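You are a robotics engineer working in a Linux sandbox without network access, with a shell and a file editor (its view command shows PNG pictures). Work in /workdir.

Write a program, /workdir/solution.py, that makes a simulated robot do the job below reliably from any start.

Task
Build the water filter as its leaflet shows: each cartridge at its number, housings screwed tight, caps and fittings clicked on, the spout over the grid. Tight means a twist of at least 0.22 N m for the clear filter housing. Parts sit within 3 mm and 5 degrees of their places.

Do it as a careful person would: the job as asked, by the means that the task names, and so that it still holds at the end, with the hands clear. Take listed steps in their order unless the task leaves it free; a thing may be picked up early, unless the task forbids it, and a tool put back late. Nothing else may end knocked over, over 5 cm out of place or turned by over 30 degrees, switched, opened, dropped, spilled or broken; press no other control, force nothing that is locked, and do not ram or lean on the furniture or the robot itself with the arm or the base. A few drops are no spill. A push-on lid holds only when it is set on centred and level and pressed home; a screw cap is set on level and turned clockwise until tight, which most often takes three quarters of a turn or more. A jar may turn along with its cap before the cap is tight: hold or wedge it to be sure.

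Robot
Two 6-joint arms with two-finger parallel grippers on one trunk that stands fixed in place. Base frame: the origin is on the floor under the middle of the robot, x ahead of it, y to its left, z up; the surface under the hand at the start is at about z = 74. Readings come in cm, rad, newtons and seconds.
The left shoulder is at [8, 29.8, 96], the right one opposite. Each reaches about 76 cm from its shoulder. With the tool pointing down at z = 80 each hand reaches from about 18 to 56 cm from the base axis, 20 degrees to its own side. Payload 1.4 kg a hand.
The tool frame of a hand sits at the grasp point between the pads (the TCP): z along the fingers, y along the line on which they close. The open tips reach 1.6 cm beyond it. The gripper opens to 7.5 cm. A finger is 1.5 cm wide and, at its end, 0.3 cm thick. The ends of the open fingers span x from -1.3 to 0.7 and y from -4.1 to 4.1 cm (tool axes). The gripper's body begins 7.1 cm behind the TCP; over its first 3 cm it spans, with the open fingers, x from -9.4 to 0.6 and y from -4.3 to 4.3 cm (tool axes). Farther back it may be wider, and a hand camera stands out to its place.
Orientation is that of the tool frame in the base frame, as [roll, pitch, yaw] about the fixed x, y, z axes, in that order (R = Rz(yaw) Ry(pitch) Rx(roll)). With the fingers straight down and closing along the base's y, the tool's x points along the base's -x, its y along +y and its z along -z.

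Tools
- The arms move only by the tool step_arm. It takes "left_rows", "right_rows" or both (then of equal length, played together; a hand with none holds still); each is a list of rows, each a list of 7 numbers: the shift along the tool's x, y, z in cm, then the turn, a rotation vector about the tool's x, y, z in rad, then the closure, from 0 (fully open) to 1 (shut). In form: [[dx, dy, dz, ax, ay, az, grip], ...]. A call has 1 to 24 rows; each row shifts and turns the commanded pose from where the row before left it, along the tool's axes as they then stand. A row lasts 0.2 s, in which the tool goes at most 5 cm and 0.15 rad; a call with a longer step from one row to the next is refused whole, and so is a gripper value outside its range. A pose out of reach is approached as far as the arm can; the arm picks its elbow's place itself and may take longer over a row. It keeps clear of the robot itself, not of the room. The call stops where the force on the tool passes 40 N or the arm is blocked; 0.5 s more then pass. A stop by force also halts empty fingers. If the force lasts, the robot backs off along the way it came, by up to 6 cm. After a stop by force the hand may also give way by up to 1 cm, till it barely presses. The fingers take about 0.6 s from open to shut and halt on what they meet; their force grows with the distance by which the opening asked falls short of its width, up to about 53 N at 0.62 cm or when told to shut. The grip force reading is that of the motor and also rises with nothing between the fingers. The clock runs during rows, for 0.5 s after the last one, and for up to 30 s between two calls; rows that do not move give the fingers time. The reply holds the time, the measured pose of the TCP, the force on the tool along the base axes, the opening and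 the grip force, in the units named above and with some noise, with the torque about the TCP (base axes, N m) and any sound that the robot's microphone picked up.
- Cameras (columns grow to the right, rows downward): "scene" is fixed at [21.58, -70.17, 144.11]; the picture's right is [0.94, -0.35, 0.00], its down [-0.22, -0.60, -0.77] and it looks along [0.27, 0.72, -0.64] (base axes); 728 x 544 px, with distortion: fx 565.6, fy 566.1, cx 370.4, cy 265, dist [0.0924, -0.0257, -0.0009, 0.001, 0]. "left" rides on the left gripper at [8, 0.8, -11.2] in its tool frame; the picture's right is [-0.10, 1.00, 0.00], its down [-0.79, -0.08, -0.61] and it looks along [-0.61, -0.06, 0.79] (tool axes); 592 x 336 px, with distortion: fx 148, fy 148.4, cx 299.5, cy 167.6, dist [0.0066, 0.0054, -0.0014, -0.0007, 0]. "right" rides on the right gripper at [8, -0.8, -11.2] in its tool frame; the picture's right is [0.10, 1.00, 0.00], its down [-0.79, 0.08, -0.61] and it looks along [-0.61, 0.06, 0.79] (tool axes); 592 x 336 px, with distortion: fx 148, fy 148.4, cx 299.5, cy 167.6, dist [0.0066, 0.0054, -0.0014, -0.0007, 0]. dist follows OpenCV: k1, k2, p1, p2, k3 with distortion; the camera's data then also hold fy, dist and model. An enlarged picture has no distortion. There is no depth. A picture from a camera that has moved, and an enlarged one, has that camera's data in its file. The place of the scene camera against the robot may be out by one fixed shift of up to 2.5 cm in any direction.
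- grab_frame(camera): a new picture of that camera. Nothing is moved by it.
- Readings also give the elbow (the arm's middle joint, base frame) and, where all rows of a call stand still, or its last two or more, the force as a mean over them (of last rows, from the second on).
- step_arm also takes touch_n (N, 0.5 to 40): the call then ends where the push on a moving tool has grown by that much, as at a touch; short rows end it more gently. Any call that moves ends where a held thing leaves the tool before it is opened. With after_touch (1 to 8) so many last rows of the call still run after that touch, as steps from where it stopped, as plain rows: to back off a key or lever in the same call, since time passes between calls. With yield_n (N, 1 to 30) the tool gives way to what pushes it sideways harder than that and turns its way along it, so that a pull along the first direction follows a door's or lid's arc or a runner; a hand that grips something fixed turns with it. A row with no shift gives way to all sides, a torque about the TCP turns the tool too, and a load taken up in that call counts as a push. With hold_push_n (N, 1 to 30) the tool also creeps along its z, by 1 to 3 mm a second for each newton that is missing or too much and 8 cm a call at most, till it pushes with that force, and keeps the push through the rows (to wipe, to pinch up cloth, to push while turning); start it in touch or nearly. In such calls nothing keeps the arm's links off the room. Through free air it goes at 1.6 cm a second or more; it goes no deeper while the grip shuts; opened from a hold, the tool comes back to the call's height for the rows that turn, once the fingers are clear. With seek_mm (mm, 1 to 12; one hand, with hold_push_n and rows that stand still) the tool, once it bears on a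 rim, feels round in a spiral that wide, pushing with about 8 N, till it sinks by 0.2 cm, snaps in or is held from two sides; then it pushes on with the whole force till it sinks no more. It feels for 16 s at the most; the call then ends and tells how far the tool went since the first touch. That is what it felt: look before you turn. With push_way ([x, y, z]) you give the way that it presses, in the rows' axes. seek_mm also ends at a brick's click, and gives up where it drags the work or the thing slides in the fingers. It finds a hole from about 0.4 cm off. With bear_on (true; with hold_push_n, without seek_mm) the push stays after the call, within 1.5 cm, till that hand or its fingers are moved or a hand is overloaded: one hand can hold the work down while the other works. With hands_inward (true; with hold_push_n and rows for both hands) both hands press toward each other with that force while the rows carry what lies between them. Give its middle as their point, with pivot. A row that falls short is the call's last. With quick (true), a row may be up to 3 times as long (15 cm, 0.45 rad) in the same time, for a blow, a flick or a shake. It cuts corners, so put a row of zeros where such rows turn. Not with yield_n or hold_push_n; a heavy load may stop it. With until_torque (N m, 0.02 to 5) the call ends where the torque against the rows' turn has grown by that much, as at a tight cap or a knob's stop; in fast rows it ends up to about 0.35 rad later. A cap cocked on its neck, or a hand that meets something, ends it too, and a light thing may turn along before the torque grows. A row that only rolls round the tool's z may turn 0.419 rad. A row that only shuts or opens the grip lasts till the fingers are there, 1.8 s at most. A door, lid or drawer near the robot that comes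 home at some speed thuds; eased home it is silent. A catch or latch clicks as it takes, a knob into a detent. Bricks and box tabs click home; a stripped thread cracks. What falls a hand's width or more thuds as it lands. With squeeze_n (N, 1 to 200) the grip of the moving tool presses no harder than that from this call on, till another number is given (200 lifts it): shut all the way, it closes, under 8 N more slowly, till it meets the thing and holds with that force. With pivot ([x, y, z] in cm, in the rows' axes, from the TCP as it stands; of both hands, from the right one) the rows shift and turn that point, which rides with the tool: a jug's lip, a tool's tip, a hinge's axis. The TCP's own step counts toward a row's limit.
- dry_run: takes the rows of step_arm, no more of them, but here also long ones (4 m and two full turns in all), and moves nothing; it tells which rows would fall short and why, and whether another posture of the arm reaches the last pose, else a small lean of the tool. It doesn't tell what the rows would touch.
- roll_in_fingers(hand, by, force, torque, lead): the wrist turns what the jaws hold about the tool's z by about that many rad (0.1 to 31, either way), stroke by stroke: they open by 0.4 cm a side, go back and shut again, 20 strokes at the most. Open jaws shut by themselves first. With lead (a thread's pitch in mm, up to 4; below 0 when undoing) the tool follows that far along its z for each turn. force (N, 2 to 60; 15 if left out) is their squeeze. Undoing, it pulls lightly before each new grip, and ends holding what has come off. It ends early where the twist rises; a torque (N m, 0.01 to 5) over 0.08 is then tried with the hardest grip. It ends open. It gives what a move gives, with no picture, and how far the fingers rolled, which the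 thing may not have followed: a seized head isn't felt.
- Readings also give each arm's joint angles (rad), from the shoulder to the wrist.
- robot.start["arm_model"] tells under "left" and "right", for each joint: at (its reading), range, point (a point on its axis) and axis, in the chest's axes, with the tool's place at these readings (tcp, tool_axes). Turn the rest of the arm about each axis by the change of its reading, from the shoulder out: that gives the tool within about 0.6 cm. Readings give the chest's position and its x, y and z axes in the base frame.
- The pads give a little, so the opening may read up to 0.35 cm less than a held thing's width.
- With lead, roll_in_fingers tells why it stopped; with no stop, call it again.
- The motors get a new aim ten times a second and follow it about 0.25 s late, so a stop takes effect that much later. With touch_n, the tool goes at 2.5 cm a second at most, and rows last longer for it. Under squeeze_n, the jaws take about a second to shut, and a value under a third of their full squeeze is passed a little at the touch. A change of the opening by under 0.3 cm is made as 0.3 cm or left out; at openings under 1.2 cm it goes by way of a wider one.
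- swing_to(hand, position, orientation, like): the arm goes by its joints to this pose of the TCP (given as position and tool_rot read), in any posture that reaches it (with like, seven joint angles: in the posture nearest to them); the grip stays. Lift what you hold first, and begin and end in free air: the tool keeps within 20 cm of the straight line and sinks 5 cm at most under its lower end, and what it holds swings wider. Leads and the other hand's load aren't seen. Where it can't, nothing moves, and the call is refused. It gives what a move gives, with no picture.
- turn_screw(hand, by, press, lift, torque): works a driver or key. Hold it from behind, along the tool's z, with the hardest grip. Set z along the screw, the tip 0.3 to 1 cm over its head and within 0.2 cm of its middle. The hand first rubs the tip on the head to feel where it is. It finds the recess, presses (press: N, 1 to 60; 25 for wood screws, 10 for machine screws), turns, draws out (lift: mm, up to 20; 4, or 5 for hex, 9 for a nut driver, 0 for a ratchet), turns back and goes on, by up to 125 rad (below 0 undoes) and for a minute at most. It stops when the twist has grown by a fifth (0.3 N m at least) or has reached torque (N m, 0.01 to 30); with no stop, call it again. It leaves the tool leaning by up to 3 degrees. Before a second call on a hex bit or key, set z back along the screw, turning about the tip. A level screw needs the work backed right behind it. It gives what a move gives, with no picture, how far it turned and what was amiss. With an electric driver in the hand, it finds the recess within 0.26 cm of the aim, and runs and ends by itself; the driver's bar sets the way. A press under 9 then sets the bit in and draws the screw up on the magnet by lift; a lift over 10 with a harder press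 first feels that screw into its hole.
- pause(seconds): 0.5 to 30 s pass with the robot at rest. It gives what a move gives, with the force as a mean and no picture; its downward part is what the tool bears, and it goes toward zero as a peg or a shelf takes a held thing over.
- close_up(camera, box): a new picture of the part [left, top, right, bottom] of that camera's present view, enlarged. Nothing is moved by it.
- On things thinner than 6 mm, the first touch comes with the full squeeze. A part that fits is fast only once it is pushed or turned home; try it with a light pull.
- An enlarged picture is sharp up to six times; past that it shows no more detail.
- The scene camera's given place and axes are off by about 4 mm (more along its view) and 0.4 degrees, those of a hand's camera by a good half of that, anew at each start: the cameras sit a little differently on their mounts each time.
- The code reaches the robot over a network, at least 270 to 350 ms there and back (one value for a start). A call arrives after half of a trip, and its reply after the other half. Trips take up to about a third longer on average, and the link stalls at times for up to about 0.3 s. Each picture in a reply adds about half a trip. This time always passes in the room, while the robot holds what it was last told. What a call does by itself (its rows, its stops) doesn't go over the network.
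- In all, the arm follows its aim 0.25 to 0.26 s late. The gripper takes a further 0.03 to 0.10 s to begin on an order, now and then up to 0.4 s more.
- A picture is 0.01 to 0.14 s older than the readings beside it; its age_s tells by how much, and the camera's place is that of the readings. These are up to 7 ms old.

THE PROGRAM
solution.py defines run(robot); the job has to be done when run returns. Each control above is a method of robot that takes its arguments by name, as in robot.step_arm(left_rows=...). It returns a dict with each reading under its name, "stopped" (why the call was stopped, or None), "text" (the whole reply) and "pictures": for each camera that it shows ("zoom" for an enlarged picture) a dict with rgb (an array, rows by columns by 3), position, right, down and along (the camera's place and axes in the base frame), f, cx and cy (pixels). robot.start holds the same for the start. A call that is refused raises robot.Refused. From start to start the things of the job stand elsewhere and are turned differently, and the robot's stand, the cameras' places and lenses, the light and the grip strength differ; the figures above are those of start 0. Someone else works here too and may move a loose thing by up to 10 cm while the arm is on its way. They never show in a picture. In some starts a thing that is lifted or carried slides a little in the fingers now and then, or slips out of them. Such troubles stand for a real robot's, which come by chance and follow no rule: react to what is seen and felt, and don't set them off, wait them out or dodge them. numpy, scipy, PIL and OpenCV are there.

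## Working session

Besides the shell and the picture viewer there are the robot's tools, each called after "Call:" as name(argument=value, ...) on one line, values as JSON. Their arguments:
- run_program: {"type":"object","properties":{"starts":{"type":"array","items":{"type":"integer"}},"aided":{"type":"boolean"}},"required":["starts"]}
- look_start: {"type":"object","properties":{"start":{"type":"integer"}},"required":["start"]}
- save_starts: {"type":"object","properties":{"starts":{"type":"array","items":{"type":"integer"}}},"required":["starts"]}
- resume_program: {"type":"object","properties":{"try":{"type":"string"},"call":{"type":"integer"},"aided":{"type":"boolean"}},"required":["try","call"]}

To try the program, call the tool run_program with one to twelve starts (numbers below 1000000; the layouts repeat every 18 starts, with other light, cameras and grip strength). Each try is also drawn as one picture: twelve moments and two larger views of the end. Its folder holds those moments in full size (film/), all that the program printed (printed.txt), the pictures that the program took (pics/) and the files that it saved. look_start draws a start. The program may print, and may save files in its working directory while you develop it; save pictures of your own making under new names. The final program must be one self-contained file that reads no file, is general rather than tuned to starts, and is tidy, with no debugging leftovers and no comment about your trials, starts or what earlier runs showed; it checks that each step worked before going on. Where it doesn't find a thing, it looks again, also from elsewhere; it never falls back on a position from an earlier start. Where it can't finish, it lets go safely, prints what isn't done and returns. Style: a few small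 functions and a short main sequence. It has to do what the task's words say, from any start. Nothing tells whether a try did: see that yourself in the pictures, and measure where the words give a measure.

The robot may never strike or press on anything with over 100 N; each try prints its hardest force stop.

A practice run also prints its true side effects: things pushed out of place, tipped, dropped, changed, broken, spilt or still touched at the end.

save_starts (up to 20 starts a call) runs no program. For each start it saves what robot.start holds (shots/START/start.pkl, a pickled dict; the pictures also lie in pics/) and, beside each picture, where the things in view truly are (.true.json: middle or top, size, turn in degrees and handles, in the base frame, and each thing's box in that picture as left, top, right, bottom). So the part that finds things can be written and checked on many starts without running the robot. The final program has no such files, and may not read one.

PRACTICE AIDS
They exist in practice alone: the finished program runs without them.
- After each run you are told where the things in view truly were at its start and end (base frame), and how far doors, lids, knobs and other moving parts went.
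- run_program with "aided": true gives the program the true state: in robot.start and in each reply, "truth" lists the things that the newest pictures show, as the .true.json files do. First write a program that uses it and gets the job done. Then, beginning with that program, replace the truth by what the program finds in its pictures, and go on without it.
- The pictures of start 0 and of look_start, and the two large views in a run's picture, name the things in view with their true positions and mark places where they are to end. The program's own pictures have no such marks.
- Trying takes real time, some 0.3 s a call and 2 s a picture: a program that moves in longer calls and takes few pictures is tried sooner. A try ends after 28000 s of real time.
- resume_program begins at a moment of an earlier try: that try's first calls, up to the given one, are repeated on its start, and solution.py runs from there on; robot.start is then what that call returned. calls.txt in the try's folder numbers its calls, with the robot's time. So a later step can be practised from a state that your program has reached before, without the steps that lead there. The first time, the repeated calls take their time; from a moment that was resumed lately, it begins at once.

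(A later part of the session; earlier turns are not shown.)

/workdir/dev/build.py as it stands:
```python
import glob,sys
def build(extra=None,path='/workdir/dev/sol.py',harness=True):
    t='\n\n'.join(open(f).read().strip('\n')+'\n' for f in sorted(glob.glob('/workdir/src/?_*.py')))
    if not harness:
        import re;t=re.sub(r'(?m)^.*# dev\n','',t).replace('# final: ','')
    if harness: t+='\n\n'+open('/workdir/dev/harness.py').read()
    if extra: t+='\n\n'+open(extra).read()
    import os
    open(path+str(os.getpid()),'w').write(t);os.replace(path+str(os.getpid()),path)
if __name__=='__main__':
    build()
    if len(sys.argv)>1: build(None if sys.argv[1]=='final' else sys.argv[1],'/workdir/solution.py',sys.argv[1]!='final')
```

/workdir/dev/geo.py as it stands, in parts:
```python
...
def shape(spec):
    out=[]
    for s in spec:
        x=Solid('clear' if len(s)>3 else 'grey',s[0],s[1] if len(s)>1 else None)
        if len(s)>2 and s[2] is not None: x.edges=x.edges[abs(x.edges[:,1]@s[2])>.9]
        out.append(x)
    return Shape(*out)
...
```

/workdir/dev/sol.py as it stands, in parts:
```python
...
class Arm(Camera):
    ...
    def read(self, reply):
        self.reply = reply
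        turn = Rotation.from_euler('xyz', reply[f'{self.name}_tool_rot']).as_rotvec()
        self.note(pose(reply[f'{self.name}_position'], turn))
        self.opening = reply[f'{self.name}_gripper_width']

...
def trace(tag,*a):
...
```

View /workdir/runs/040_start35/film.png

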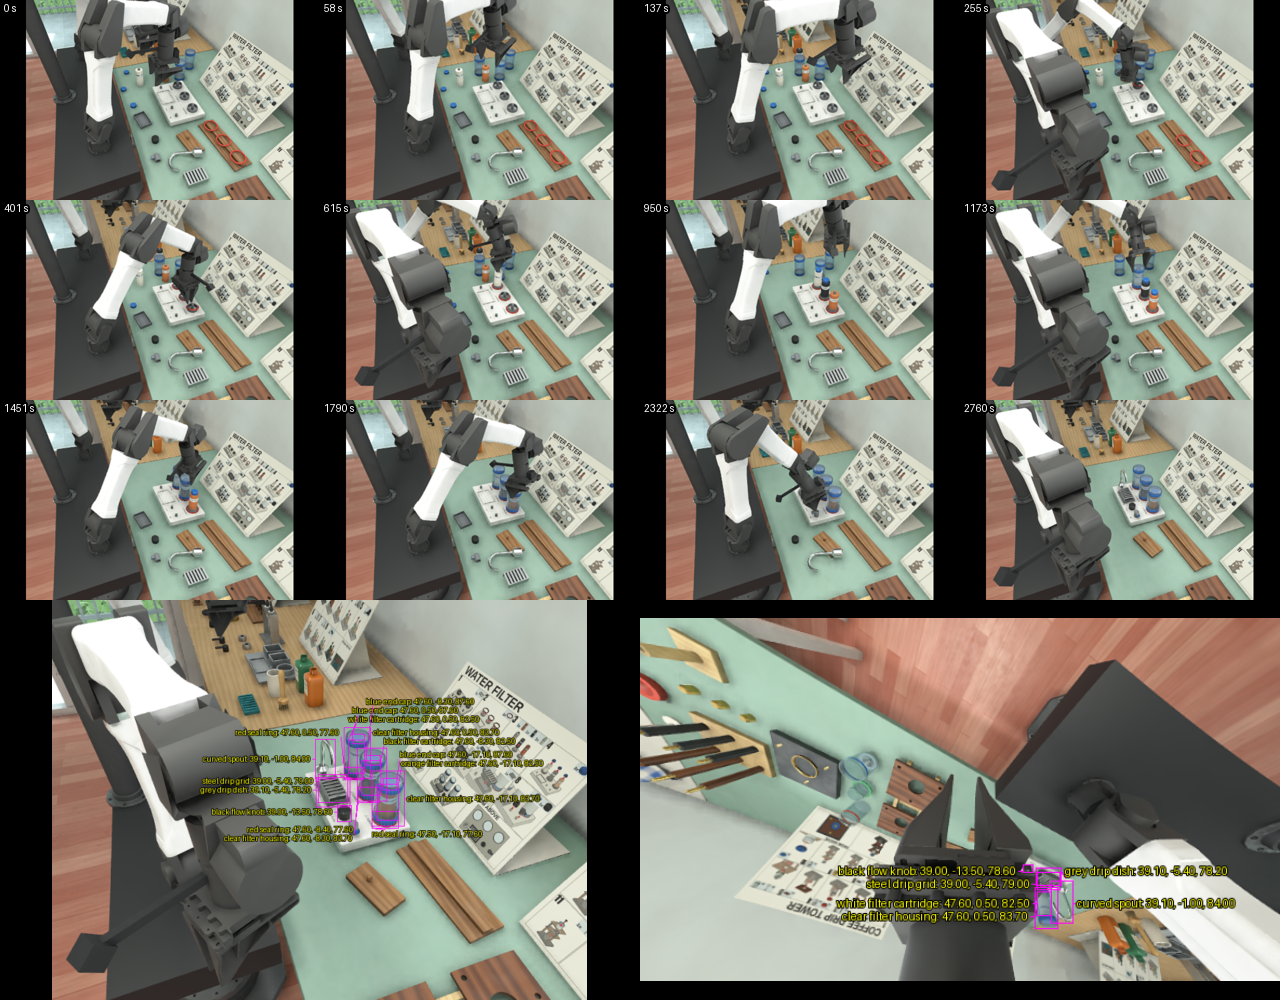

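```bash
cd /workdir; sed -n 455,490p runs/040_start32/trace.txt | cut -c1-200; echo ......; sed -n 515,560p runs/040_start32/trace.txt | cut -c1-200
```

```text
   grasp 0.2 0.22
  part1/2 #390 dish sup 0.70 n 184 d [-3.3 -5.5 -1.2] mm tilt 1.5
  base by left #391  sup 0.70 n 895 d [ 0.6 -0.9 -1. ] mm tilt 0.1
  base by scene #393  sup 0.65 n 477 d [ 0.8  0.3 -0.8] mm tilt 0.5
  part0/2 #394 dish sup 0.55 n 322 d [-1.9 -0.1  1.4] mm tilt 0.8
   off 2 [ 4.84 -0.87 22.13] [-0.1 -1.   0.6] c 765
  base by left #396  sup 0.70 n 834 d [ 0.5  0.9 -0.3] mm tilt 0.1
  base by scene #398  sup 0.70 n 477 d [ 0.5 -1.2 -1.4] mm tilt 0.5
  part0/1 #399 dish sup 0.65 n 365 d [ 1.8 -0.6  0.2] mm tilt 2.2
   off 0 [-0.42  0.03 -0.15] [ 0.9  1.4 -0.5] c 769
  base by left #401  sup 0.72 n 846 d [-0.   0.1 -0. ] mm tilt 0.1
  base by scene #403  sup 0.68 n 456 d [ 0.4 -0.9 -1.3] mm tilt 0.6
  part0/1 #404 dish sup 0.69 n 331 d [ 0.6 -0.2  0.2] mm tilt 1.1
   down -0.3 [0.15 0.57 1.65] 2.4 [1.1, -2.4, 7.4] c 774
  base by left #406  sup 0.67 n 1019 d [-1. -2.  1.] mm tilt 0.2
  base by scene #408  sup 0.68 n 477 d [ 1.3  1.3 -1.9] mm tilt 0.6
  part0/3 #409 dish sup 0.55 n 301 d [-0.2  0.5  0.7] mm tilt 0.0
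  misfit [0.51 0.72 0.05 0.28]
== 13 grid 0 c 779 t 1625.8
   wall 37.0 cpu 5.9 {'step_arm': 24.9, 'close_up': 5.2} MB 359
  inspect #411 grid sup 0.78 n 523 ov 0.63 d [ 0.9  2.8 -0.4] mm tilt 1.2
  plan right 9.13 1.03 station lean 0.0 0.0 w 4.7
  part0/1 #413 grid sup 0.74 n 477 d [ 2.  -1.6 -0.5] mm tilt 0.1
   at [ 1.68  0.51 -0.31] 
   grasp 4.61 4.7
  part0/2 #414 grid sup 0.64 n 373 d [-0.1  1.8  0.5] mm tilt 0.2
  inspect #415 grid sup 0.80 n 520 ov 0.64 d [-2.   1.2 -0.6] mm tilt 0.6
  plan left 4.46 1.6  lean 8.0 7.0 w 4.7
  part1/2 #417 grid sup 0.06 n 22 d [ 12.6 -42.8  12.1] mm tilt 0.5
!! SETBACK it is not seen where it should be c 808
  find base #418  sup 0.72 n 1384 d [61.7  6.   3.6] mm tilt 0.4
== 13 grid 1 c 814 t 1727.1
   wall 38.2 cpu 6.1 {'step_arm': 25.9, 'close_up': 5.3} MB 359
  inspect #419 grid sup 0.49 n 309 ov 0.43 d [ 33.9 -73.9   0.3] mm tilt 0.3
  inspect #421 grid sup 0.70 n 493 ov 0.50 d [ 12.8 -19.2  -1.4] mm tilt 0.1
  plan left 5.02 2.07  lean 35.0 35.0 w 4.7
......
  part0/1 #447 elbow sup 0.86 n 62 d [ 1.9 -0.6 -2.2] mm tilt 0.6
   at [-0.33 -0.52  0.33] 
   grasp 3.31 3.44
  part1/2 #448 elbow sup 0.73 n 47 d [ 0.4 -0.3 -0.5] mm tilt 11.8
  base by right #449  sup 0.68 n 1222 d [-0.7  1.2  1.6] mm tilt 0.3
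  base by scene #451  sup 0.61 n 372 d [-0.3  0.1  0.3] mm tilt 0.3
  part0/1 #452 elbow sup 0.69 n 48 d [ 0.   0.3 -0.7] mm tilt 0.8
   off 2 [-0.56  2.21 15.8 ] [-0.2 -0.6 -1.3] c 873
  base by right #454  sup 0.69 n 1142 d [-0.5  0.9 -0.5] mm tilt 0.4
  base by scene #456  sup 0.61 n 405 d [ 0.7 -2.7 -3.2] mm tilt 0.3
  part0/1 #457 elbow sup 0.74 n 67 d [ 0.2 -0.5 -0. ] mm tilt 0.9
   off 0 [-2.3   0.41  0.71] [ 0.2  1.  -0.7] c 877
  base by right #459  sup 0.69 n 1138 d [ 1.2 -1.2 -0.1] mm tilt 0.2
  base by scene #461  sup 0.58 n 408 d [-1.2  1.3  1.9] mm tilt 0.3
  part0/1 #462 elbow sup 0.75 n 67 d [-0.1 -0.5 -0.5] mm tilt 0.5
   down 0.6 [ 1.57 -1.75 12.2 ] 3.2 [-1.6, -1.8, 1.6] c 883
  base by right #464  sup 0.70 n 1164 d [-0.8  1.3 -0.2] mm tilt 0.4
  base by scene #466  sup 0.62 n 431 d [ 0.5 -2.5 -2.8] mm tilt 0.2
  part0/1 #467 elbow sup 0.69 n 63 d [-0.7 -0.3 -1.1] mm tilt 0.4
   off 0 [ 0.34  1.18 -1.75] [0.3 0.1 0.3] c 889
  base by right #469  sup 0.70 n 1164 d [ 1.2 -1.6 -0.2] mm tilt 0.2
  base by scene #471  sup 0.58 n 408 d [-1.   0.9  1.1] mm tilt 0.3
  part0/1 #472 elbow sup 0.69 n 47 d [-0.3 -0.8 -0.4] mm tilt 0.1
   down 0.6 [ 1.96  0.61 13.91] 1.3 [-2.2, -1.2, 1.0] c 896
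  base by right #474  sup 0.70 n 1167 d [-1.3  1.6  0.1] mm tilt 0.3
  base by scene #476  sup 0.61 n 429 d [ 1.  -3.2 -3.5] mm tilt 0.3
  part0/1 #477 elbow sup 0.70 n 47 d [-0.6 -0.6 -0.2] mm tilt 0.2
   off 0 [-0.86  1.33 -0.47] [ 0.1 -0.3 -0.8] c 902
  base by right #479  sup 0.69 n 1100 d [ 0.5 -0.   0.7] mm tilt 0.3
  base by scene #481  sup 0.59 n 400 d [-0.2  0.2  1.6] mm tilt 0.3
  part0/1 #482 elbow sup 0.72 n 63 d [-0.3 -0.1 -0.5] mm tilt 0.4
   down 0.6 [ 2.29 -5.15  8.48] 1.6 [1.4, 2.1, -0.5] c 911
  base by right #484  sup 0.69 n 1090 d [ 1.7 -2.  -0.3] mm tilt 0.3
  base by scene #486  sup 0.60 n 419 d [-1.7  1.8  1.7] mm tilt 0.4
  part1/2 #487 elbow sup 0.65 n 58 d [ 0.6 -0.2  0.3] mm tilt 7.6
   down -0.3 [ 6.53 -4.1   2.43] 9.8 [-2.1, -1.0, -0.3] c 916
  base by right #489  sup 0.66 n 1130 d [-1.5  2.4  1.2] mm tilt 0.5
  base by scene #491  sup 0.60 n 436 d [-0.1  0.1  1.8] mm tilt 0.4
  part1/2 #492 elbow sup 0.73 n 81 d [-2.1  3.3 -3.5] mm tilt 1.5
!! SETBACK it does not stay on c 921
  find base #494  sup 0.72 n 1382 d [1.8 0.7 1.8] mm tilt 0.4
== 14 elbow 1 c 927 t 1940.1
   wall 43.0 cpu 7.2 {'step_arm': 28.2, 'close_up': 6.6} MB 359
  plan right 4.49 2.64  lean 10.0 0.0 w 3.44
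   tight route 21 [0.31 0.31] c 928
  base by right #495  sup 0.64 n 1229 d [ 2.7 -4.   1.1] mm tilt 0.1
```

```bash
cd /workdir; sed -n 545,680p runs/040_start35/trace.txt | grep -v "base by" | cut -c1-200; echo ....; sed -n 78,140p runs/040_start35/trace.txt | grep -v "base by"| cut -c1-200
```

```text
  inspect #479 elbow sup 0.72 n 89 ov 0.62 d [ 0.1  2.7 -1.3] mm tilt 3.5
  plan right 8.12 3.64  lean 41.0 49.0 w 2.2
  part0/1 #481 elbow sup 0.76 n 56 d [ 0.1  1.5 -0.5] mm tilt 1.4
   at [-0.71 -0.94  0.21] 
   grasp 2.07 2.2
  part1/2 #482 elbow sup 0.81 n 45 d [-0.1 -0.7  0.7] mm tilt 1.2
   tight route 7 [0.08 0.08] c 957
  part0/1 #486 elbow sup 0.72 n 65 d [ 0.9 -0.8  0.4] mm tilt 1.3
   off 2 [ 0.1   3.42 23.13] [0.  1.3 2.1] c 962
  part0/1 #491 elbow sup 0.83 n 78 d [ 0.5  0.4 -0.1] mm tilt 0.2
   off 0 [ 0.56  0.4  -0.41] [ 0.1 -0.5  1. ] c 967
  part0/1 #496 elbow sup 0.83 n 81 d [ 0.3  0.4 -0.1] mm tilt 0.4
   down 0.6 [0.59 0.42 9.92] 1.0 [1.2, -2.8, 0.6] c 974
  part0/1 #501 elbow sup 0.66 n 61 d [-0.3  0.5 -1.4] mm tilt 1.4
   off 0 [-2.42  0.73 -0.86] [ 1.2 -0.6 -0.4] c 980
  part0/1 #506 elbow sup 0.78 n 72 d [0.5 0.  0.4] mm tilt 1.1
   down 0.6 [ 2.91 -0.77 12.35] 0.1 [-2.0, -0.2, 1.3] c 990
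  part0/1 #511 elbow sup 0.79 n 74 d [ 0.2 -0.2  0.1] mm tilt 0.4
   off 0 [ 0.6  -0.09 -0.16] [-0.1  0.1  0.3] c 995
  part0/1 #516 elbow sup 0.79 n 74 d [0.5 0.2 0.1] mm tilt 0.1
   down 0.6 [ 2.32 -0.07 12.36] 0.2 [4.5, -1.5, 3.4] c 1001
  part0/1 #521 elbow sup 0.79 n 74 d [ 0.2  0.2 -1. ] mm tilt 0.5
   off 0 [ 0.63  0.8  -0.18] [ 0.2 -0.4  0.3] c 1006
  part0/1 #526 elbow sup 0.81 n 75 d [ 0.4 -0.1  0.7] mm tilt 0.5
   down 0.6 [ 1.3   2.42 12.49] 0.8 [1.8, -0.3, 1.3] c 1011
  part0/1 #531 elbow sup 0.78 n 74 d [0.1 0.1 0.2] mm tilt 0.3
   off 0 [-1.45 -1.95 -0.91] [0.1 0.  0.1] c 1018
  part0/1 #536 elbow sup 0.83 n 75 d [0.4 0.2 0.5] mm tilt 0.5
   down 0.6 [ 1.18  1.25 14.62] 1.1 [1.4, -0.4, 0.6] c 1027
  part0/1 #541 elbow sup 0.82 n 76 d [ 0.9 -0.3  0.2] mm tilt 0.2
   off 0 [-1.54  0.59  0.74] [0.1 0.1 0.3] c 1032
  part0/1 #546 elbow sup 0.79 n 73 d [0.2 0.1 0.3] mm tilt 0.1
   down 0.6 [-1.85 -1.24 12.29] 0.2 [-1.1, 0.8, 0.5] c 1039
  part0/1 #551 elbow sup 0.82 n 76 d [ 0.5 -0.   0.2] mm tilt 0.4
   off 0 [-1.4  -1.18 -1.19] [0.2 0.4 0.8] c 1045
  part0/1 #558 elbow sup 0.83 n 112 d [ 0.3  0.4 -0. ] mm tilt 0.4
   down 0.6 [ 2.48 -2.61 13.15] 0.8 [0.2, 1.1, 1.8] c 1053
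!! SETBACK it does not go in c 1054
  find base #560  sup 0.73 n 1397 d [1.9 5.5 5.9] mm tilt 0.4
== 14 elbow 1 c 1065 t 2218.4
   wall 48.9 cpu 8.2 {'step_arm': 32.2, 'close_up': 7.4} MB 358
  inspect #561 elbow sup 0.57 n 89 ov 0.62 d [-4.5 -1.2 -2.3] mm tilt 1.0
  plan right 10.31 5.59  lean 44.0 49.0 w 2.2
  part0/1 #563 elbow sup 0.78 n 57 d [2.9 1.4 0.5] mm tilt 1.2
   at [-1.89 -2.84 -0.62] 
   grasp 2.07 2.2
  part0/1 #564 elbow sup 0.81 n 45 d [ 1.2 -0.1  0.2] mm tilt 0.9
  part1/2 #568 elbow sup 0.79 n 91 d [0.3 0.  0.7] mm tilt 3.7
   off 2 [ 3.91 -2.26 19.57] [ 0.3 -3.5  6.5] c 1084
  part0/1 #573 elbow sup 0.73 n 73 d [ 0.9  0.1 -0.6] mm tilt 0.5
   off 0 [0.43 1.74 0.8 ] [ 0.4 -0.1 -0.5] c 1088
  part0/1 #580 elbow sup 0.74 n 99 d [0.7 0.2 0.2] mm tilt 0.8
   down 0.6 [-0.21 -0.11  7.49] 1.1 [0.4, -0.3, 0.4] c 1098
  part0/1 #587 elbow sup 0.66 n 89 d [0.1 0.5 0.3] mm tilt 0.4
   down -0.3 [-0.15 -0.12  6.94] 1.6 [1.6, -1.5, 1.4] c 1103
  part2/3 #592 elbow sup 0.66 n 95 d [ 0.1  2.  -6.1] mm tilt 1.8
  turn right 107.94 of 107.94 cost 2.85 lean 35.0 2.8
  part0/3 #597 elbow sup 0.64 n 109 d [ 0.6  0.8 -0.7] mm tilt 0.7
   at [-2.3   4.49 -0.29] 
!! SETBACK the fingers did not get round it c 1117
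  find base #599  sup 0.73 n 1352 d [2.7 8.5 4.4] mm tilt 0.4
== 14 elbow 2 c 1123 t 2340.1
   wall 51.2 cpu 8.8 {'step_arm': 33.4, 'close_up': 8.1} MB 358
  turn right 109.17 of 109.17 cost 4.33 lean 35.0 2.8
  part0/1 #603 elbow sup 0.69 n 122 d [ 0.1  0.  -0. ] mm tilt 0.2
   at [-0.36 -0.85 -0.38] 
   grasp 2.07 2.2
  part0/2 #608 elbow sup 0.59 n 70 d [ 0.8  0.3 -0.1] mm tilt 1.0
   swivel 108.43 foot [0.31 0.32 2.03] lean 1.36 [-0.6, -0.2, 2.5] [-0.05, 0.01, -0.05] c 1134
  part0/1 #613 elbow sup 0.68 n 126 d [-0.7  0.3 -0.6] mm tilt 0.4
  turn right 0.82 of 0.82 cost 1.77 lean 0.0 3.0
  part0/1 #618 elbow sup 0.79 n 143 d [ 0.4 -1.3  0.9] mm tilt 0.6
   at [0.42 3.46 2.3 ] 
   grasp 2.07 2.2
  part0/2 #623 elbow sup 0.61 n 79 d [-0.7  1.4  0.9] mm tilt 1.1
   swivel 1.54 foot [-0.13 -0.46  2.65] lean 1.75 [1.0, -0.5, -1.0] [-0.02, -0.02, 0.05] c 1155
....
  inspect #48 ring sup 0.92 n 398 ov 0.69 d [-2.2  1.7 -0.9] mm tilt 3.4
  plan right 3.74 2.22  lean 1.0 0.0 w 0.5
  part0/1 #50 ring sup 0.93 n 376 d [ 2.   1.3 -0.2] mm tilt 0.4
   at [-0.69  1.2   0.27] 
   grasp 0.54 0.5
  part0/1 #51 ring sup 0.92 n 287 d [-3.7  2.9  1.6] mm tilt 3.0
  part0/1 #55 ring sup 0.83 n 459 d [ 2.1  0.3 -1. ] mm tilt 0.8
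   off 2 [ 2.39  1.84 20.89] [ 0.3 -0.7 -0.7] c 169
  part0/1 #60 ring sup 0.88 n 482 d [ 0.5 -0.4  0.7] mm tilt 0.5
   off 0 [-1.06 -1.42  0.39] [-0.6  0.1 -0.4] c 174
  part1/2 #65 ring sup 0.86 n 398 d [0.3 1.1 9.4] mm tilt 18.2
  misfit [ 0.24 18.9  18.17  0.  ]
   point right along -0.97 lean 0.0
   tamp right r,z [2.63 1.64] [-2.7, -4.5, 19.2]
   tamp right r,z [3.05 1.1 ] [-0.7, -1.1, 3.3]
  part1/2 #72 ring sup 0.83 n 401 d [-0.4 -0.3  8.5] mm tilt 13.5
  misfit [ 0.24 15.54 13.47  0.  ]
   point right along -0.99 lean 8.59
   tamp right r,z [2.63 1.84] [0.3, 4.2, 21.2]
   tamp right r,z [2.6  1.62] [0.7, 4.3, 19.1]
  part1/2 #79 ring sup 0.90 n 472 d [ 0.  -0.3  7.9] mm tilt 12.3
  misfit [ 0.36 14.3  12.27  0.  ]
   point right along -0.99 lean 0.0
   tamp right r,z [2.37 1.64] [-3.2, 0.8, 15.2]
   tamp right r,z [3.03 1.23] [-0.5, 0.1, 1.3]
  part1/2 #86 ring sup 0.88 n 394 d [-0.2  0.2  7.4] mm tilt 9.9
  misfit [ 0.22 12.58  9.9   0.  ]
!! SETBACK it does not sit right c 229
  find base #88  sup 0.83 n 1599 d [ 1.7 10.1 -0. ] mm tilt 0.0
== 2 ring 1 c 235 t 489.6
   wall 10.1 cpu 3.6 {'step_arm': 4.3, 'close_up': 1.2} MB 358
   point right along -1.0 lean 0.0
   tamp right r,z [2.58 1.69] [3.5, -1.0, 18.6]
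   tamp right r,z [3.34 1.05] [0.8, -0.3, 2.3]
  part1/2 #94 ring sup 0.87 n 368 d [0.1 0.3 6.8] mm tilt 8.9
  misfit [ 0.55 11.41  8.86  0.  ]
   point right along -0.72 lean 0.0
   tamp right r,z [2.8  0.92] [-0.7, 0.0, 2.8]
   tamp right r,z [2.96 0.98] [0.4, -1.2, 2.7]
  part0/1 #101 ring sup 0.90 n 384 d [-0.4 -0.1  0.2] mm tilt 0.0
  misfit [0.46 0.26 0.04 0.  ]
== 3 white cartridge 0 c 267 t 541.6
```

```bash
cd /workdir; python - <<'E'
import re,cv2,numpy as np
rows=[]
for s in (31,32,35):
    t=open(f'runs/040_start{s}/trace.txt').read();ims=[]
    for c in ('white','black','orange'):
        m=re.search(rf'inspect #(\d+) {c} cartridge',t);n=int(m.group(1))
        for k in (n,n+1):
            im=cv2.imread(f'runs/040_start{s}/shot{k:03d}.jpg');h,w=im.shape[:2];ims.append(cv2.resize(im[:,w//2-120:w//2+120],(216,300)))
    m=re.findall(r'base by (?:left|right) #(\d+)',t);n=int(m[1])+1
    im=cv2.imread(f'runs/040_start{s}/shot{n:03d}.jpg');ims.append(cv2.resize(im,(530,300)))
    rows.append(np.hstack(ims))
cv2.imwrite('pics/labels3.png',np.vstack(rows))
E
```

```text
(no output)
```

View /workdir/pics/labels3.png

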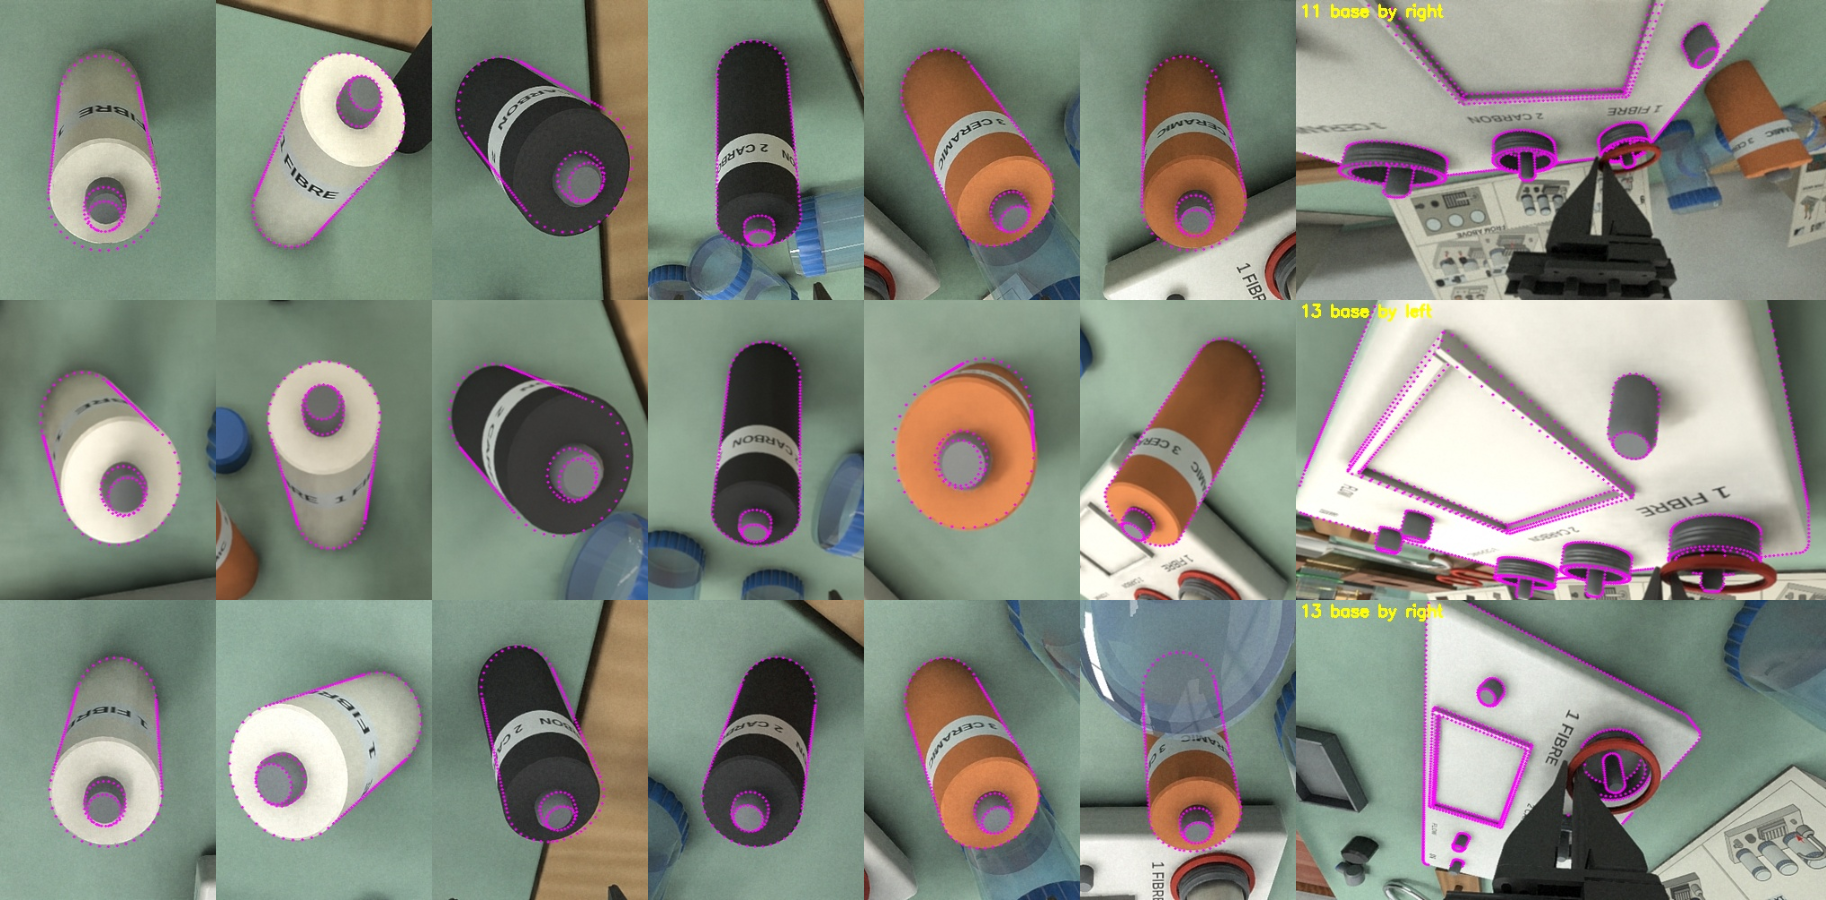

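```bash
cd /workdir/dev; python build.py final; md5sum ../solution.py; cp ../solution.py /tmp/final_v1.py; grep -c "" ../solution.py; grep -nE "open\(|pickle|say\(|trace\(|# dev|import os" ../solution.py
```

```text
88e4061d2308341ca1a710d08c3ed8ac  ../solution.py
1910
```

Call:
run_program(starts=[100,101,102,103,104,105])

```text
start 100: the program ran to its end; ended at 2447 s after 1163 calls; force stops 0; side effects: none; picture: runs/041_start100/film.png
truly, at the start (base frame, cm): red seal ring middle [53.8, -13.2, 76.0], turned -87.0 degrees; white filter cartridge middle [38.2, 37.2, 79.1], turned 152.0 degrees; red seal ring middle [48.9, -20.8, 75.9], turned -119.0 degrees; black filter cartridge middle [37.8, 43.9, 79.1], turned 145.0 degrees; red seal ring middle [54.7, -30.0, 76.0], turned -87.0 degrees; orange filter cartridge middle [41.9, 27.9, 79.1], turned -158.0 degrees; grey drip dish middle [28.4, -17.2, 74.8], turned 58.0 degrees; steel drip grid middle [36.0, -31.2, 75.1], turned 29.0 degrees; blue end cap middle [30.8, 25.0, 74.7], turned -137.0 degrees; clear filter housing middle [49.6, 29.0, 76.9], turned 52.0 degrees; blue end cap middle [31.9, 33.7, 74.7], turned 4.0 degrees; clear filter housing middle [65.3, 33.5, 76.9], turned -21.0 degrees; blue end cap middle [31.0, 39.9, 74.7], turned -66.0 degrees; clear filter housing middle [50.9, 42.1, 79.8], turned -100.0 degrees; curved spout middle [45.7, -21.8, 75.5], turned 101.0 degrees; black flow knob middle [45.6, -28.4, 75.2], turned -91.0 degrees
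truly, at the end (base frame, cm): red seal ring middle [47.5, 15.4, 77.6], turned -131.0 degrees; white filter cartridge middle [47.6, 15.5, 82.5], turned 121.0 degrees; red seal ring middle [47.5, -2.2, 77.6], turned -47.0 degrees; black filter cartridge middle [47.5, 6.7, 82.5], turned 90.0 degrees; red seal ring middle [47.5, 6.7, 77.6], turned -5.0 degrees; orange filter cartridge middle [47.5, -2.1, 82.5], turned 166.0 degrees; grey drip dish middle [38.8, 9.8, 78.2], turned 90.0 degrees; steel drip grid middle [38.8, 9.8, 79.0], turned 90.0 degrees; blue end cap middle [47.6, 15.5, 87.6], turned -150.0 degrees; clear filter housing middle [47.6, 15.5, 83.7], turned -81.0 degrees; blue end cap middle [47.5, 6.7, 87.6], turned -139.0 degrees; clear filter housing middle [47.5, 6.7, 83.7], turned 54.0 degrees; blue end cap middle [47.5, -2.1, 87.6], turned 108.0 degrees; clear filter housing middle [47.5, -2.1, 83.7], turned 15.0 degrees; curved spout middle [39.0, 14.0, 84.0], turned -90.0 degrees; black flow knob middle [38.9, 1.5, 78.6], turned 27.0 degrees
ring: there is no way to hold it
cap: it is not seen where it should be
dish: the fingers did not get round it
The water filter is built.

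start 101: the program ran to its end; ended at 2512 s after 1243 calls; force stops 0; side effects: none; picture: runs/041_start101/film.png
truly, at the start (base frame, cm): red seal ring middle [49.9, -15.1, 76.0], turned -72.0 degrees; white filter cartridge middle [46.6, 38.0, 79.1], turned 151.0 degrees; red seal ring middle [52.5, -23.1, 76.0], turned -72.0 degrees; black filter cartridge middle [39.3, 29.7, 79.1], turned -5.0 degrees; red seal ring middle [55.1, -31.1, 76.0], turned -72.0 degrees; orange filter cartridge middle [47.9, 27.7, 79.1], turned 63.0 degrees; grey drip dish middle [28.5, -3.3, 74.8], turned 5.0 degrees; steel drip grid middle [28.3, -27.6, 75.1], turned 172.0 degrees; blue end cap middle [32.7, 29.7, 74.7], turned 43.0 degrees; clear filter housing middle [60.5, 25.6, 76.9], turned -164.0 degrees; blue end cap middle [32.3, 39.3, 74.7], turned 179.0 degrees; clear filter housing middle [56.5, 34.5, 79.8], turned -90.0 degrees; blue end cap middle [40.0, 40.3, 74.7], turned 134.0 degrees; clear filter housing middle [61.0, 42.6, 76.9], turned 24.0 degrees; curved spout middle [43.6, -20.8, 75.7], turned -25.0 degrees; black flow knob middle [35.6, -29.1, 75.2], turned 78.0 degrees
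truly, at the end (base frame, cm): red seal ring middle [52.5, 15.5, 77.6], turned -36.0 degrees; white filter cartridge middle [52.6, 15.5, 82.5], turned 132.0 degrees; red seal ring middle [52.6, 6.6, 77.6], turned 1.0 degrees; black filter cartridge middle [52.6, 6.7, 82.5], turned -31.0 degrees; red seal ring middle [52.5, -2.2, 77.6], turned 43.0 degrees; orange filter cartridge middle [52.6, -2.1, 82.5], turned 44.0 degrees; grey drip dish middle [43.9, 9.8, 78.2], turned 90.0 degrees; steel drip grid middle [43.9, 9.7, 78.9], turned -90.0 degrees; blue end cap middle [52.6, 15.5, 87.6], turned 26.0 degrees; clear filter housing middle [52.6, 15.5, 83.7], turned -14.0 degrees; blue end cap middle [52.6, -2.1, 87.6], turned 166.0 degrees; clear filter housing middle [52.6, -2.1, 83.7], turned 58.0 degrees; blue end cap middle [52.6, 6.7, 87.6], turned 49.0 degrees; clear filter housing middle [52.6, 6.7, 83.7], turned 5.0 degrees; curved spout middle [44.0, 14.0, 84.0], turned -89.0 degrees; black flow knob middle [44.0, 1.5, 78.6], turned 128.0 degrees
ring: the fingers did not close on it
housing: the arm did not get there
housing: it does not stay on
The water filter is built.

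start 102: the program ran to its end; ended at 2190 s after 1052 calls; force stops 0; side effects: none; picture: runs/041_start102/film.png
truly, at the start (base frame, cm): red seal ring middle [59.4, -14.5, 76.0], turned -95.0 degrees; white filter cartridge middle [48.2, 36.6, 79.1], turned -148.0 degrees; red seal ring middle [58.7, -22.9, 76.0], turned -95.0 degrees; black filter cartridge middle [32.6, 30.4, 79.1], turned -72.0 degrees; red seal ring middle [58.0, -31.3, 76.0], turned -95.0 degrees; orange filter cartridge middle [46.5, 25.8, 79.1], turned -140.0 degrees; grey drip dish middle [35.3, -14.0, 74.8], turned 54.0 degrees; steel drip grid middle [34.7, -26.0, 75.1], turned 160.0 degrees; blue end cap middle [29.2, 11.8, 74.7], turned -169.0 degrees; clear filter housing middle [57.7, 25.8, 76.9], turned 86.0 degrees; blue end cap middle [40.2, 30.0, 74.7], turned -140.0 degrees; clear filter housing middle [56.5, 34.5, 79.8], turned -90.0 degrees; blue end cap middle [40.9, 40.0, 74.7], turned -24.0 degrees; clear filter housing middle [70.1, 42.3, 76.9], turned -73.0 degrees; curved spout middle [50.2, -18.8, 76.1], turned 150.0 degrees; black flow knob middle [45.9, -31.5, 75.2], turned 59.0 degrees
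truly, at the end (base frame, cm): red seal ring middle [52.7, 6.6, 77.6], turned -86.0 degrees; white filter cartridge middle [52.6, 15.4, 82.5], turned -164.0 degrees; red seal ring middle [52.8, -2.2, 77.6], turned -117.0 degrees; black filter cartridge middle [52.8, 6.6, 82.5], turned -106.0 degrees; red seal ring middle [52.7, 15.5, 77.6], turned -100.0 degrees; orange filter cartridge middle [52.8, -2.2, 82.5], turned -159.0 degrees; grey drip dish middle [44.0, 9.6, 78.2], turned 90.0 degrees; steel drip grid middle [44.0, 9.7, 78.9], turned -90.0 degrees; blue end cap middle [52.8, 6.6, 87.6], turned -149.0 degrees; clear filter housing middle [52.7, 15.4, 83.7], turned 1.0 degrees; blue end cap middle [52.6, 15.4, 87.6], turned -50.0 degrees; clear filter housing middle [52.7, 6.6, 83.7], turned 33.0 degrees; blue end cap middle [52.8, -2.2, 87.6], turned -74.0 degrees; clear filter housing middle [52.8, -2.2, 83.7], turned 17.0 degrees; curved spout middle [50.2, -18.8, 76.1], turned 150.0 degrees; black flow knob middle [45.9, -31.5, 75.2], turned 59.0 degrees
ring: the fingers did not get round it
ring: the fingers did not get round it
elbow: there is no way to hold it
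elbow: there is no way to hold it
elbow: there is no way to hold it
elbow: there is no way to hold it
elbow: there is no way to hold it
elbow: there is no way to hold it
elbow: there is no way to hold it
Not done: elbow, knob, spout

start 103: the program ran to its end; ended at 3745 s after 1718 calls; force stops 0; side effects: none; picture: runs/041_start103/film.png
truly, at the start (base frame, cm): red seal ring middle [57.0, -17.9, 76.0], turned -90.0 degrees; white filter cartridge middle [37.1, 32.2, 79.1], turned -160.0 degrees; red seal ring middle [57.0, -26.3, 76.0], turned -90.0 degrees; black filter cartridge middle [44.0, 38.5, 79.1], turned -86.0 degrees; red seal ring middle [57.0, -34.7, 76.0], turned -90.0 degrees; orange filter cartridge middle [49.2, 21.0, 79.1], turned -93.0 degrees; grey drip dish middle [37.2, -23.5, 74.8], turned 177.0 degrees; steel drip grid middle [48.3, -35.1, 75.1], turned -93.0 degrees; blue end cap middle [30.4, 4.8, 74.7], turned 114.0 degrees; clear filter housing middle [57.9, 19.9, 79.8], turned -82.0 degrees; blue end cap middle [31.2, 15.6, 74.7], turned -111.0 degrees; clear filter housing middle [59.2, 27.8, 76.9], turned 54.0 degrees; blue end cap middle [28.9, 28.0, 74.7], turned 103.0 degrees; clear filter housing middle [56.6, 40.4, 76.9], turned -106.0 degrees; curved spout middle [46.1, -14.4, 75.2], turned 62.0 degrees; black flow knob middle [34.1, -8.6, 75.2], turned 126.0 degrees
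truly, at the end (base frame, cm): red seal ring middle [51.7, 11.2, 77.6], turned -100.0 degrees; white filter cartridge middle [51.6, 11.2, 82.5], turned -177.0 degrees; red seal ring middle [51.9, 2.5, 77.6], turned -154.0 degrees; black filter cartridge middle [51.9, 2.4, 82.5], turned -118.0 degrees; red seal ring middle [52.2, -6.3, 77.6], turned -43.0 degrees; orange filter cartridge middle [52.2, -6.4, 82.5], turned -128.0 degrees; grey drip dish middle [43.3, 5.2, 78.2], turned 92.0 degrees; steel drip grid middle [43.4, 5.1, 79.0], turned 92.0 degrees; blue end cap middle [51.9, 2.4, 87.6], turned 175.0 degrees; clear filter housing middle [51.7, 11.3, 83.7], turned 98.0 degrees; blue end cap middle [51.6, 11.2, 87.6], turned -98.0 degrees; clear filter housing middle [51.9, 2.5, 83.7], turned 26.0 degrees; blue end cap middle [52.2, -6.4, 87.6], turned 124.0 degrees; clear filter housing middle [52.2, -6.3, 83.7], turned -49.0 degrees; curved spout middle [41.4, 10.0, 84.0], turned -125.0 degrees; black flow knob middle [43.5, -3.0, 78.6], turned -160.0 degrees
housing: it does not stay on
housing: it does not stay on
spout: it does not stay on
spout: the fingers did not get round it
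spout: it is not seen where it should be
spout: it is not seen where it should be
spout: it is not found
spout: it is not found
spout: it is not found
Not done: spout

start 104: the program ran to its end; ended at 2350 s after 1158 calls; force stops 0; side effects: none; picture: runs/041_start104/film.png
truly, at the start (base frame, cm): red seal ring middle [54.6, -11.9, 76.0], turned -82.0 degrees; white filter cartridge middle [48.5, 28.4, 79.1], turned 161.0 degrees; red seal ring middle [55.8, -20.2, 76.0], turned -82.0 degrees; black filter cartridge middle [50.5, 42.0, 79.1], turned -23.0 degrees; red seal ring middle [57.0, -28.5, 76.0], turned -82.0 degrees; orange filter cartridge middle [42.0, 27.7, 79.1], turned -115.0 degrees; grey drip dish middle [32.4, 3.6, 74.8], turned 132.0 degrees; steel drip grid middle [30.6, -26.3, 75.1], turned 166.0 degrees; blue end cap middle [34.6, 21.1, 74.7], turned 96.0 degrees; clear filter housing middle [57.2, 26.7, 79.8], turned -87.0 degrees; blue end cap middle [34.1, 34.0, 74.7], turned -40.0 degrees; clear filter housing middle [66.4, 30.8, 79.8], turned -103.0 degrees; blue end cap middle [44.3, 33.9, 74.7], turned -179.0 degrees; clear filter housing middle [62.0, 45.0, 76.9], turned -159.0 degrees; curved spout middle [46.8, -22.0, 75.5], turned 77.0 degrees; black flow knob middle [29.1, -9.9, 75.2], turned 67.0 degrees
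truly, at the end (base frame, cm): red seal ring middle [52.5, 15.4, 77.6], turned -48.0 degrees; white filter cartridge middle [52.5, 15.5, 82.5], turned 150.0 degrees; red seal ring middle [52.5, 6.7, 77.6], turned -110.0 degrees; black filter cartridge middle [52.6, 6.7, 82.5], turned -68.0 degrees; red seal ring middle [52.5, -2.1, 77.6], turned -27.0 degrees; orange filter cartridge middle [52.5, -2.2, 82.5], turned -138.0 degrees; grey drip dish middle [43.8, 9.8, 78.2], turned -90.0 degrees; steel drip grid middle [43.8, 9.8, 78.9], turned -90.0 degrees; blue end cap middle [52.5, 15.5, 87.6], turned -178.0 degrees; clear filter housing middle [52.5, 15.5, 83.7], turned 84.0 degrees; blue end cap middle [52.5, -2.2, 87.6], turned -105.0 degrees; clear filter housing middle [52.5, 6.7, 83.7], turned 45.0 degrees; blue end cap middle [52.6, 6.7, 87.6], turned 139.0 degrees; clear filter housing middle [52.5, -2.1, 83.7], turned 25.0 degrees; curved spout middle [44.0, 14.0, 84.0], turned -89.0 degrees; black flow knob middle [43.9, 1.5, 78.6], turned 114.0 degrees
spout: it does not go in
The water filter is built.

start 105: the program ran to its end; ended at 2504 s after 1190 calls; force stops 0; side effects: none; picture: runs/041_start105/film.png
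truly, at the start (base frame, cm): red seal ring middle [62.1, -18.5, 76.0], turned -90.0 degrees; white filter cartridge middle [47.0, 27.3, 79.1], turned 1.0 degrees; red seal ring middle [62.1, -26.9, 76.0], turned -90.0 degrees; black filter cartridge middle [53.2, 32.5, 79.1], turned 33.0 degrees; red seal ring middle [62.2, -35.3, 76.0], turned -90.0 degrees; orange filter cartridge middle [53.1, 24.4, 79.1], turned 62.0 degrees; grey drip dish middle [37.3, -19.6, 74.8], turned -24.0 degrees; steel drip grid middle [47.9, -35.9, 75.1], turned -44.0 degrees; blue end cap middle [35.0, 15.1, 74.7], turned 13.0 degrees; clear filter housing middle [63.3, 21.3, 76.9], turned 16.0 degrees; blue end cap middle [35.6, 25.5, 74.7], turned -22.0 degrees; clear filter housing middle [65.8, 29.5, 76.9], turned 129.0 degrees; blue end cap middle [40.0, 31.4, 74.7], turned -99.0 degrees; clear filter housing middle [66.9, 42.4, 76.9], turned -48.0 degrees; curved spout middle [48.3, -21.1, 75.7], turned 96.0 degrees; black flow knob middle [36.2, -32.5, 75.2], turned 81.0 degrees
truly, at the end (base frame, cm): red seal ring middle [57.4, 10.5, 77.6], turned -180.0 degrees; white filter cartridge middle [57.4, 10.5, 82.5], turned -16.0 degrees; red seal ring middle [57.4, 1.8, 77.6], turned -28.0 degrees; black filter cartridge middle [57.4, 1.8, 82.5], turned 5.0 degrees; red seal ring middle [57.4, -7.0, 77.6], turned -43.0 degrees; orange filter cartridge middle [57.5, -7.0, 82.5], turned 37.0 degrees; grey drip dish middle [48.8, 4.8, 78.2], turned 90.0 degrees; steel drip grid middle [48.8, 4.9, 78.9], turned 90.0 degrees; blue end cap middle [57.4, 10.5, 87.6], turned 19.0 degrees; clear filter housing middle [57.4, 10.6, 83.7], turned -80.0 degrees; blue end cap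 middle [57.4, 1.8, 87.6], turned -52.0 degrees; clear filter housing middle [57.4, 1.8, 83.7], turned -7.0 degrees; blue end cap middle [57.5, -7.0, 87.6], turned -115.0 degrees; clear filter housing middle [57.5, -7.0, 83.7], turned -33.0 degrees; curved spout middle [48.7, 9.0, 84.0], turned -90.0 degrees; black flow knob middle [48.8, -3.5, 78.6], turned 127.0 degrees
ring: it does not sit right
The water filter is built.
```

```bash
cd /workdir/runs; ls 041_start102 041_start102/film; ls 041_start102/pics | wc -l; ls 041_start102/pics | tail -5; tail -30 041_start102/calls.txt | cut -c1-200; du -sh 041_*
```

```text
041_start102:
calls.txt
film
film.png
pics
printed.txt
solution.py

041_start102/film:
00_0s.png
01_58s.png
02_116s.png
03_220s.png
04_349s.png
05_550s.png
06_758s.png
07_983s.png
08_1210s.png
09_1496s.png
10_1852s.png
11_2190s.png
802
997_zoom.png
998_zoom.json
998_zoom.png
999_zoom.json
999_zoom.png
1023 2114.0 s step_arm
1024 2115.4 s step_arm
1025 2115.8 s close_up
1026 2116.4 s close_up
1027 2125.2 s step_arm
1028 2127.7 s step_arm
1029 2129.1 s step_arm
1030 2129.4 s close_up
1031 2130.0 s close_up
1032 2139.6 s step_arm
1033 2142.1 s step_arm
1034 2143.5 s step_arm
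1035 2143.8 s close_up
1036 2144.4 s close_up
1037 2155.1 s step_arm
1038 2157.6 s step_arm
1039 2159.0 s step_arm
1040 2159.3 s close_up
1041 2159.9 s close_up
1042 2168.5 s step_arm
1043 2170.9 s step_arm
1044 2172.4 s step_arm
1045 2172.7 s close_up
1046 2173.3 s close_up
1047 2182.0 s step_arm
1048 2184.4 s step_arm
1049 2185.9 s step_arm
1050 2186.2 s close_up
1051 2186.8 s close_up
1052 2189.6 s step_arm
153M	041_start100
158M	041_start101
137M	041_start102
276M	041_start103
161M	041_start104
162M	041_start105
```

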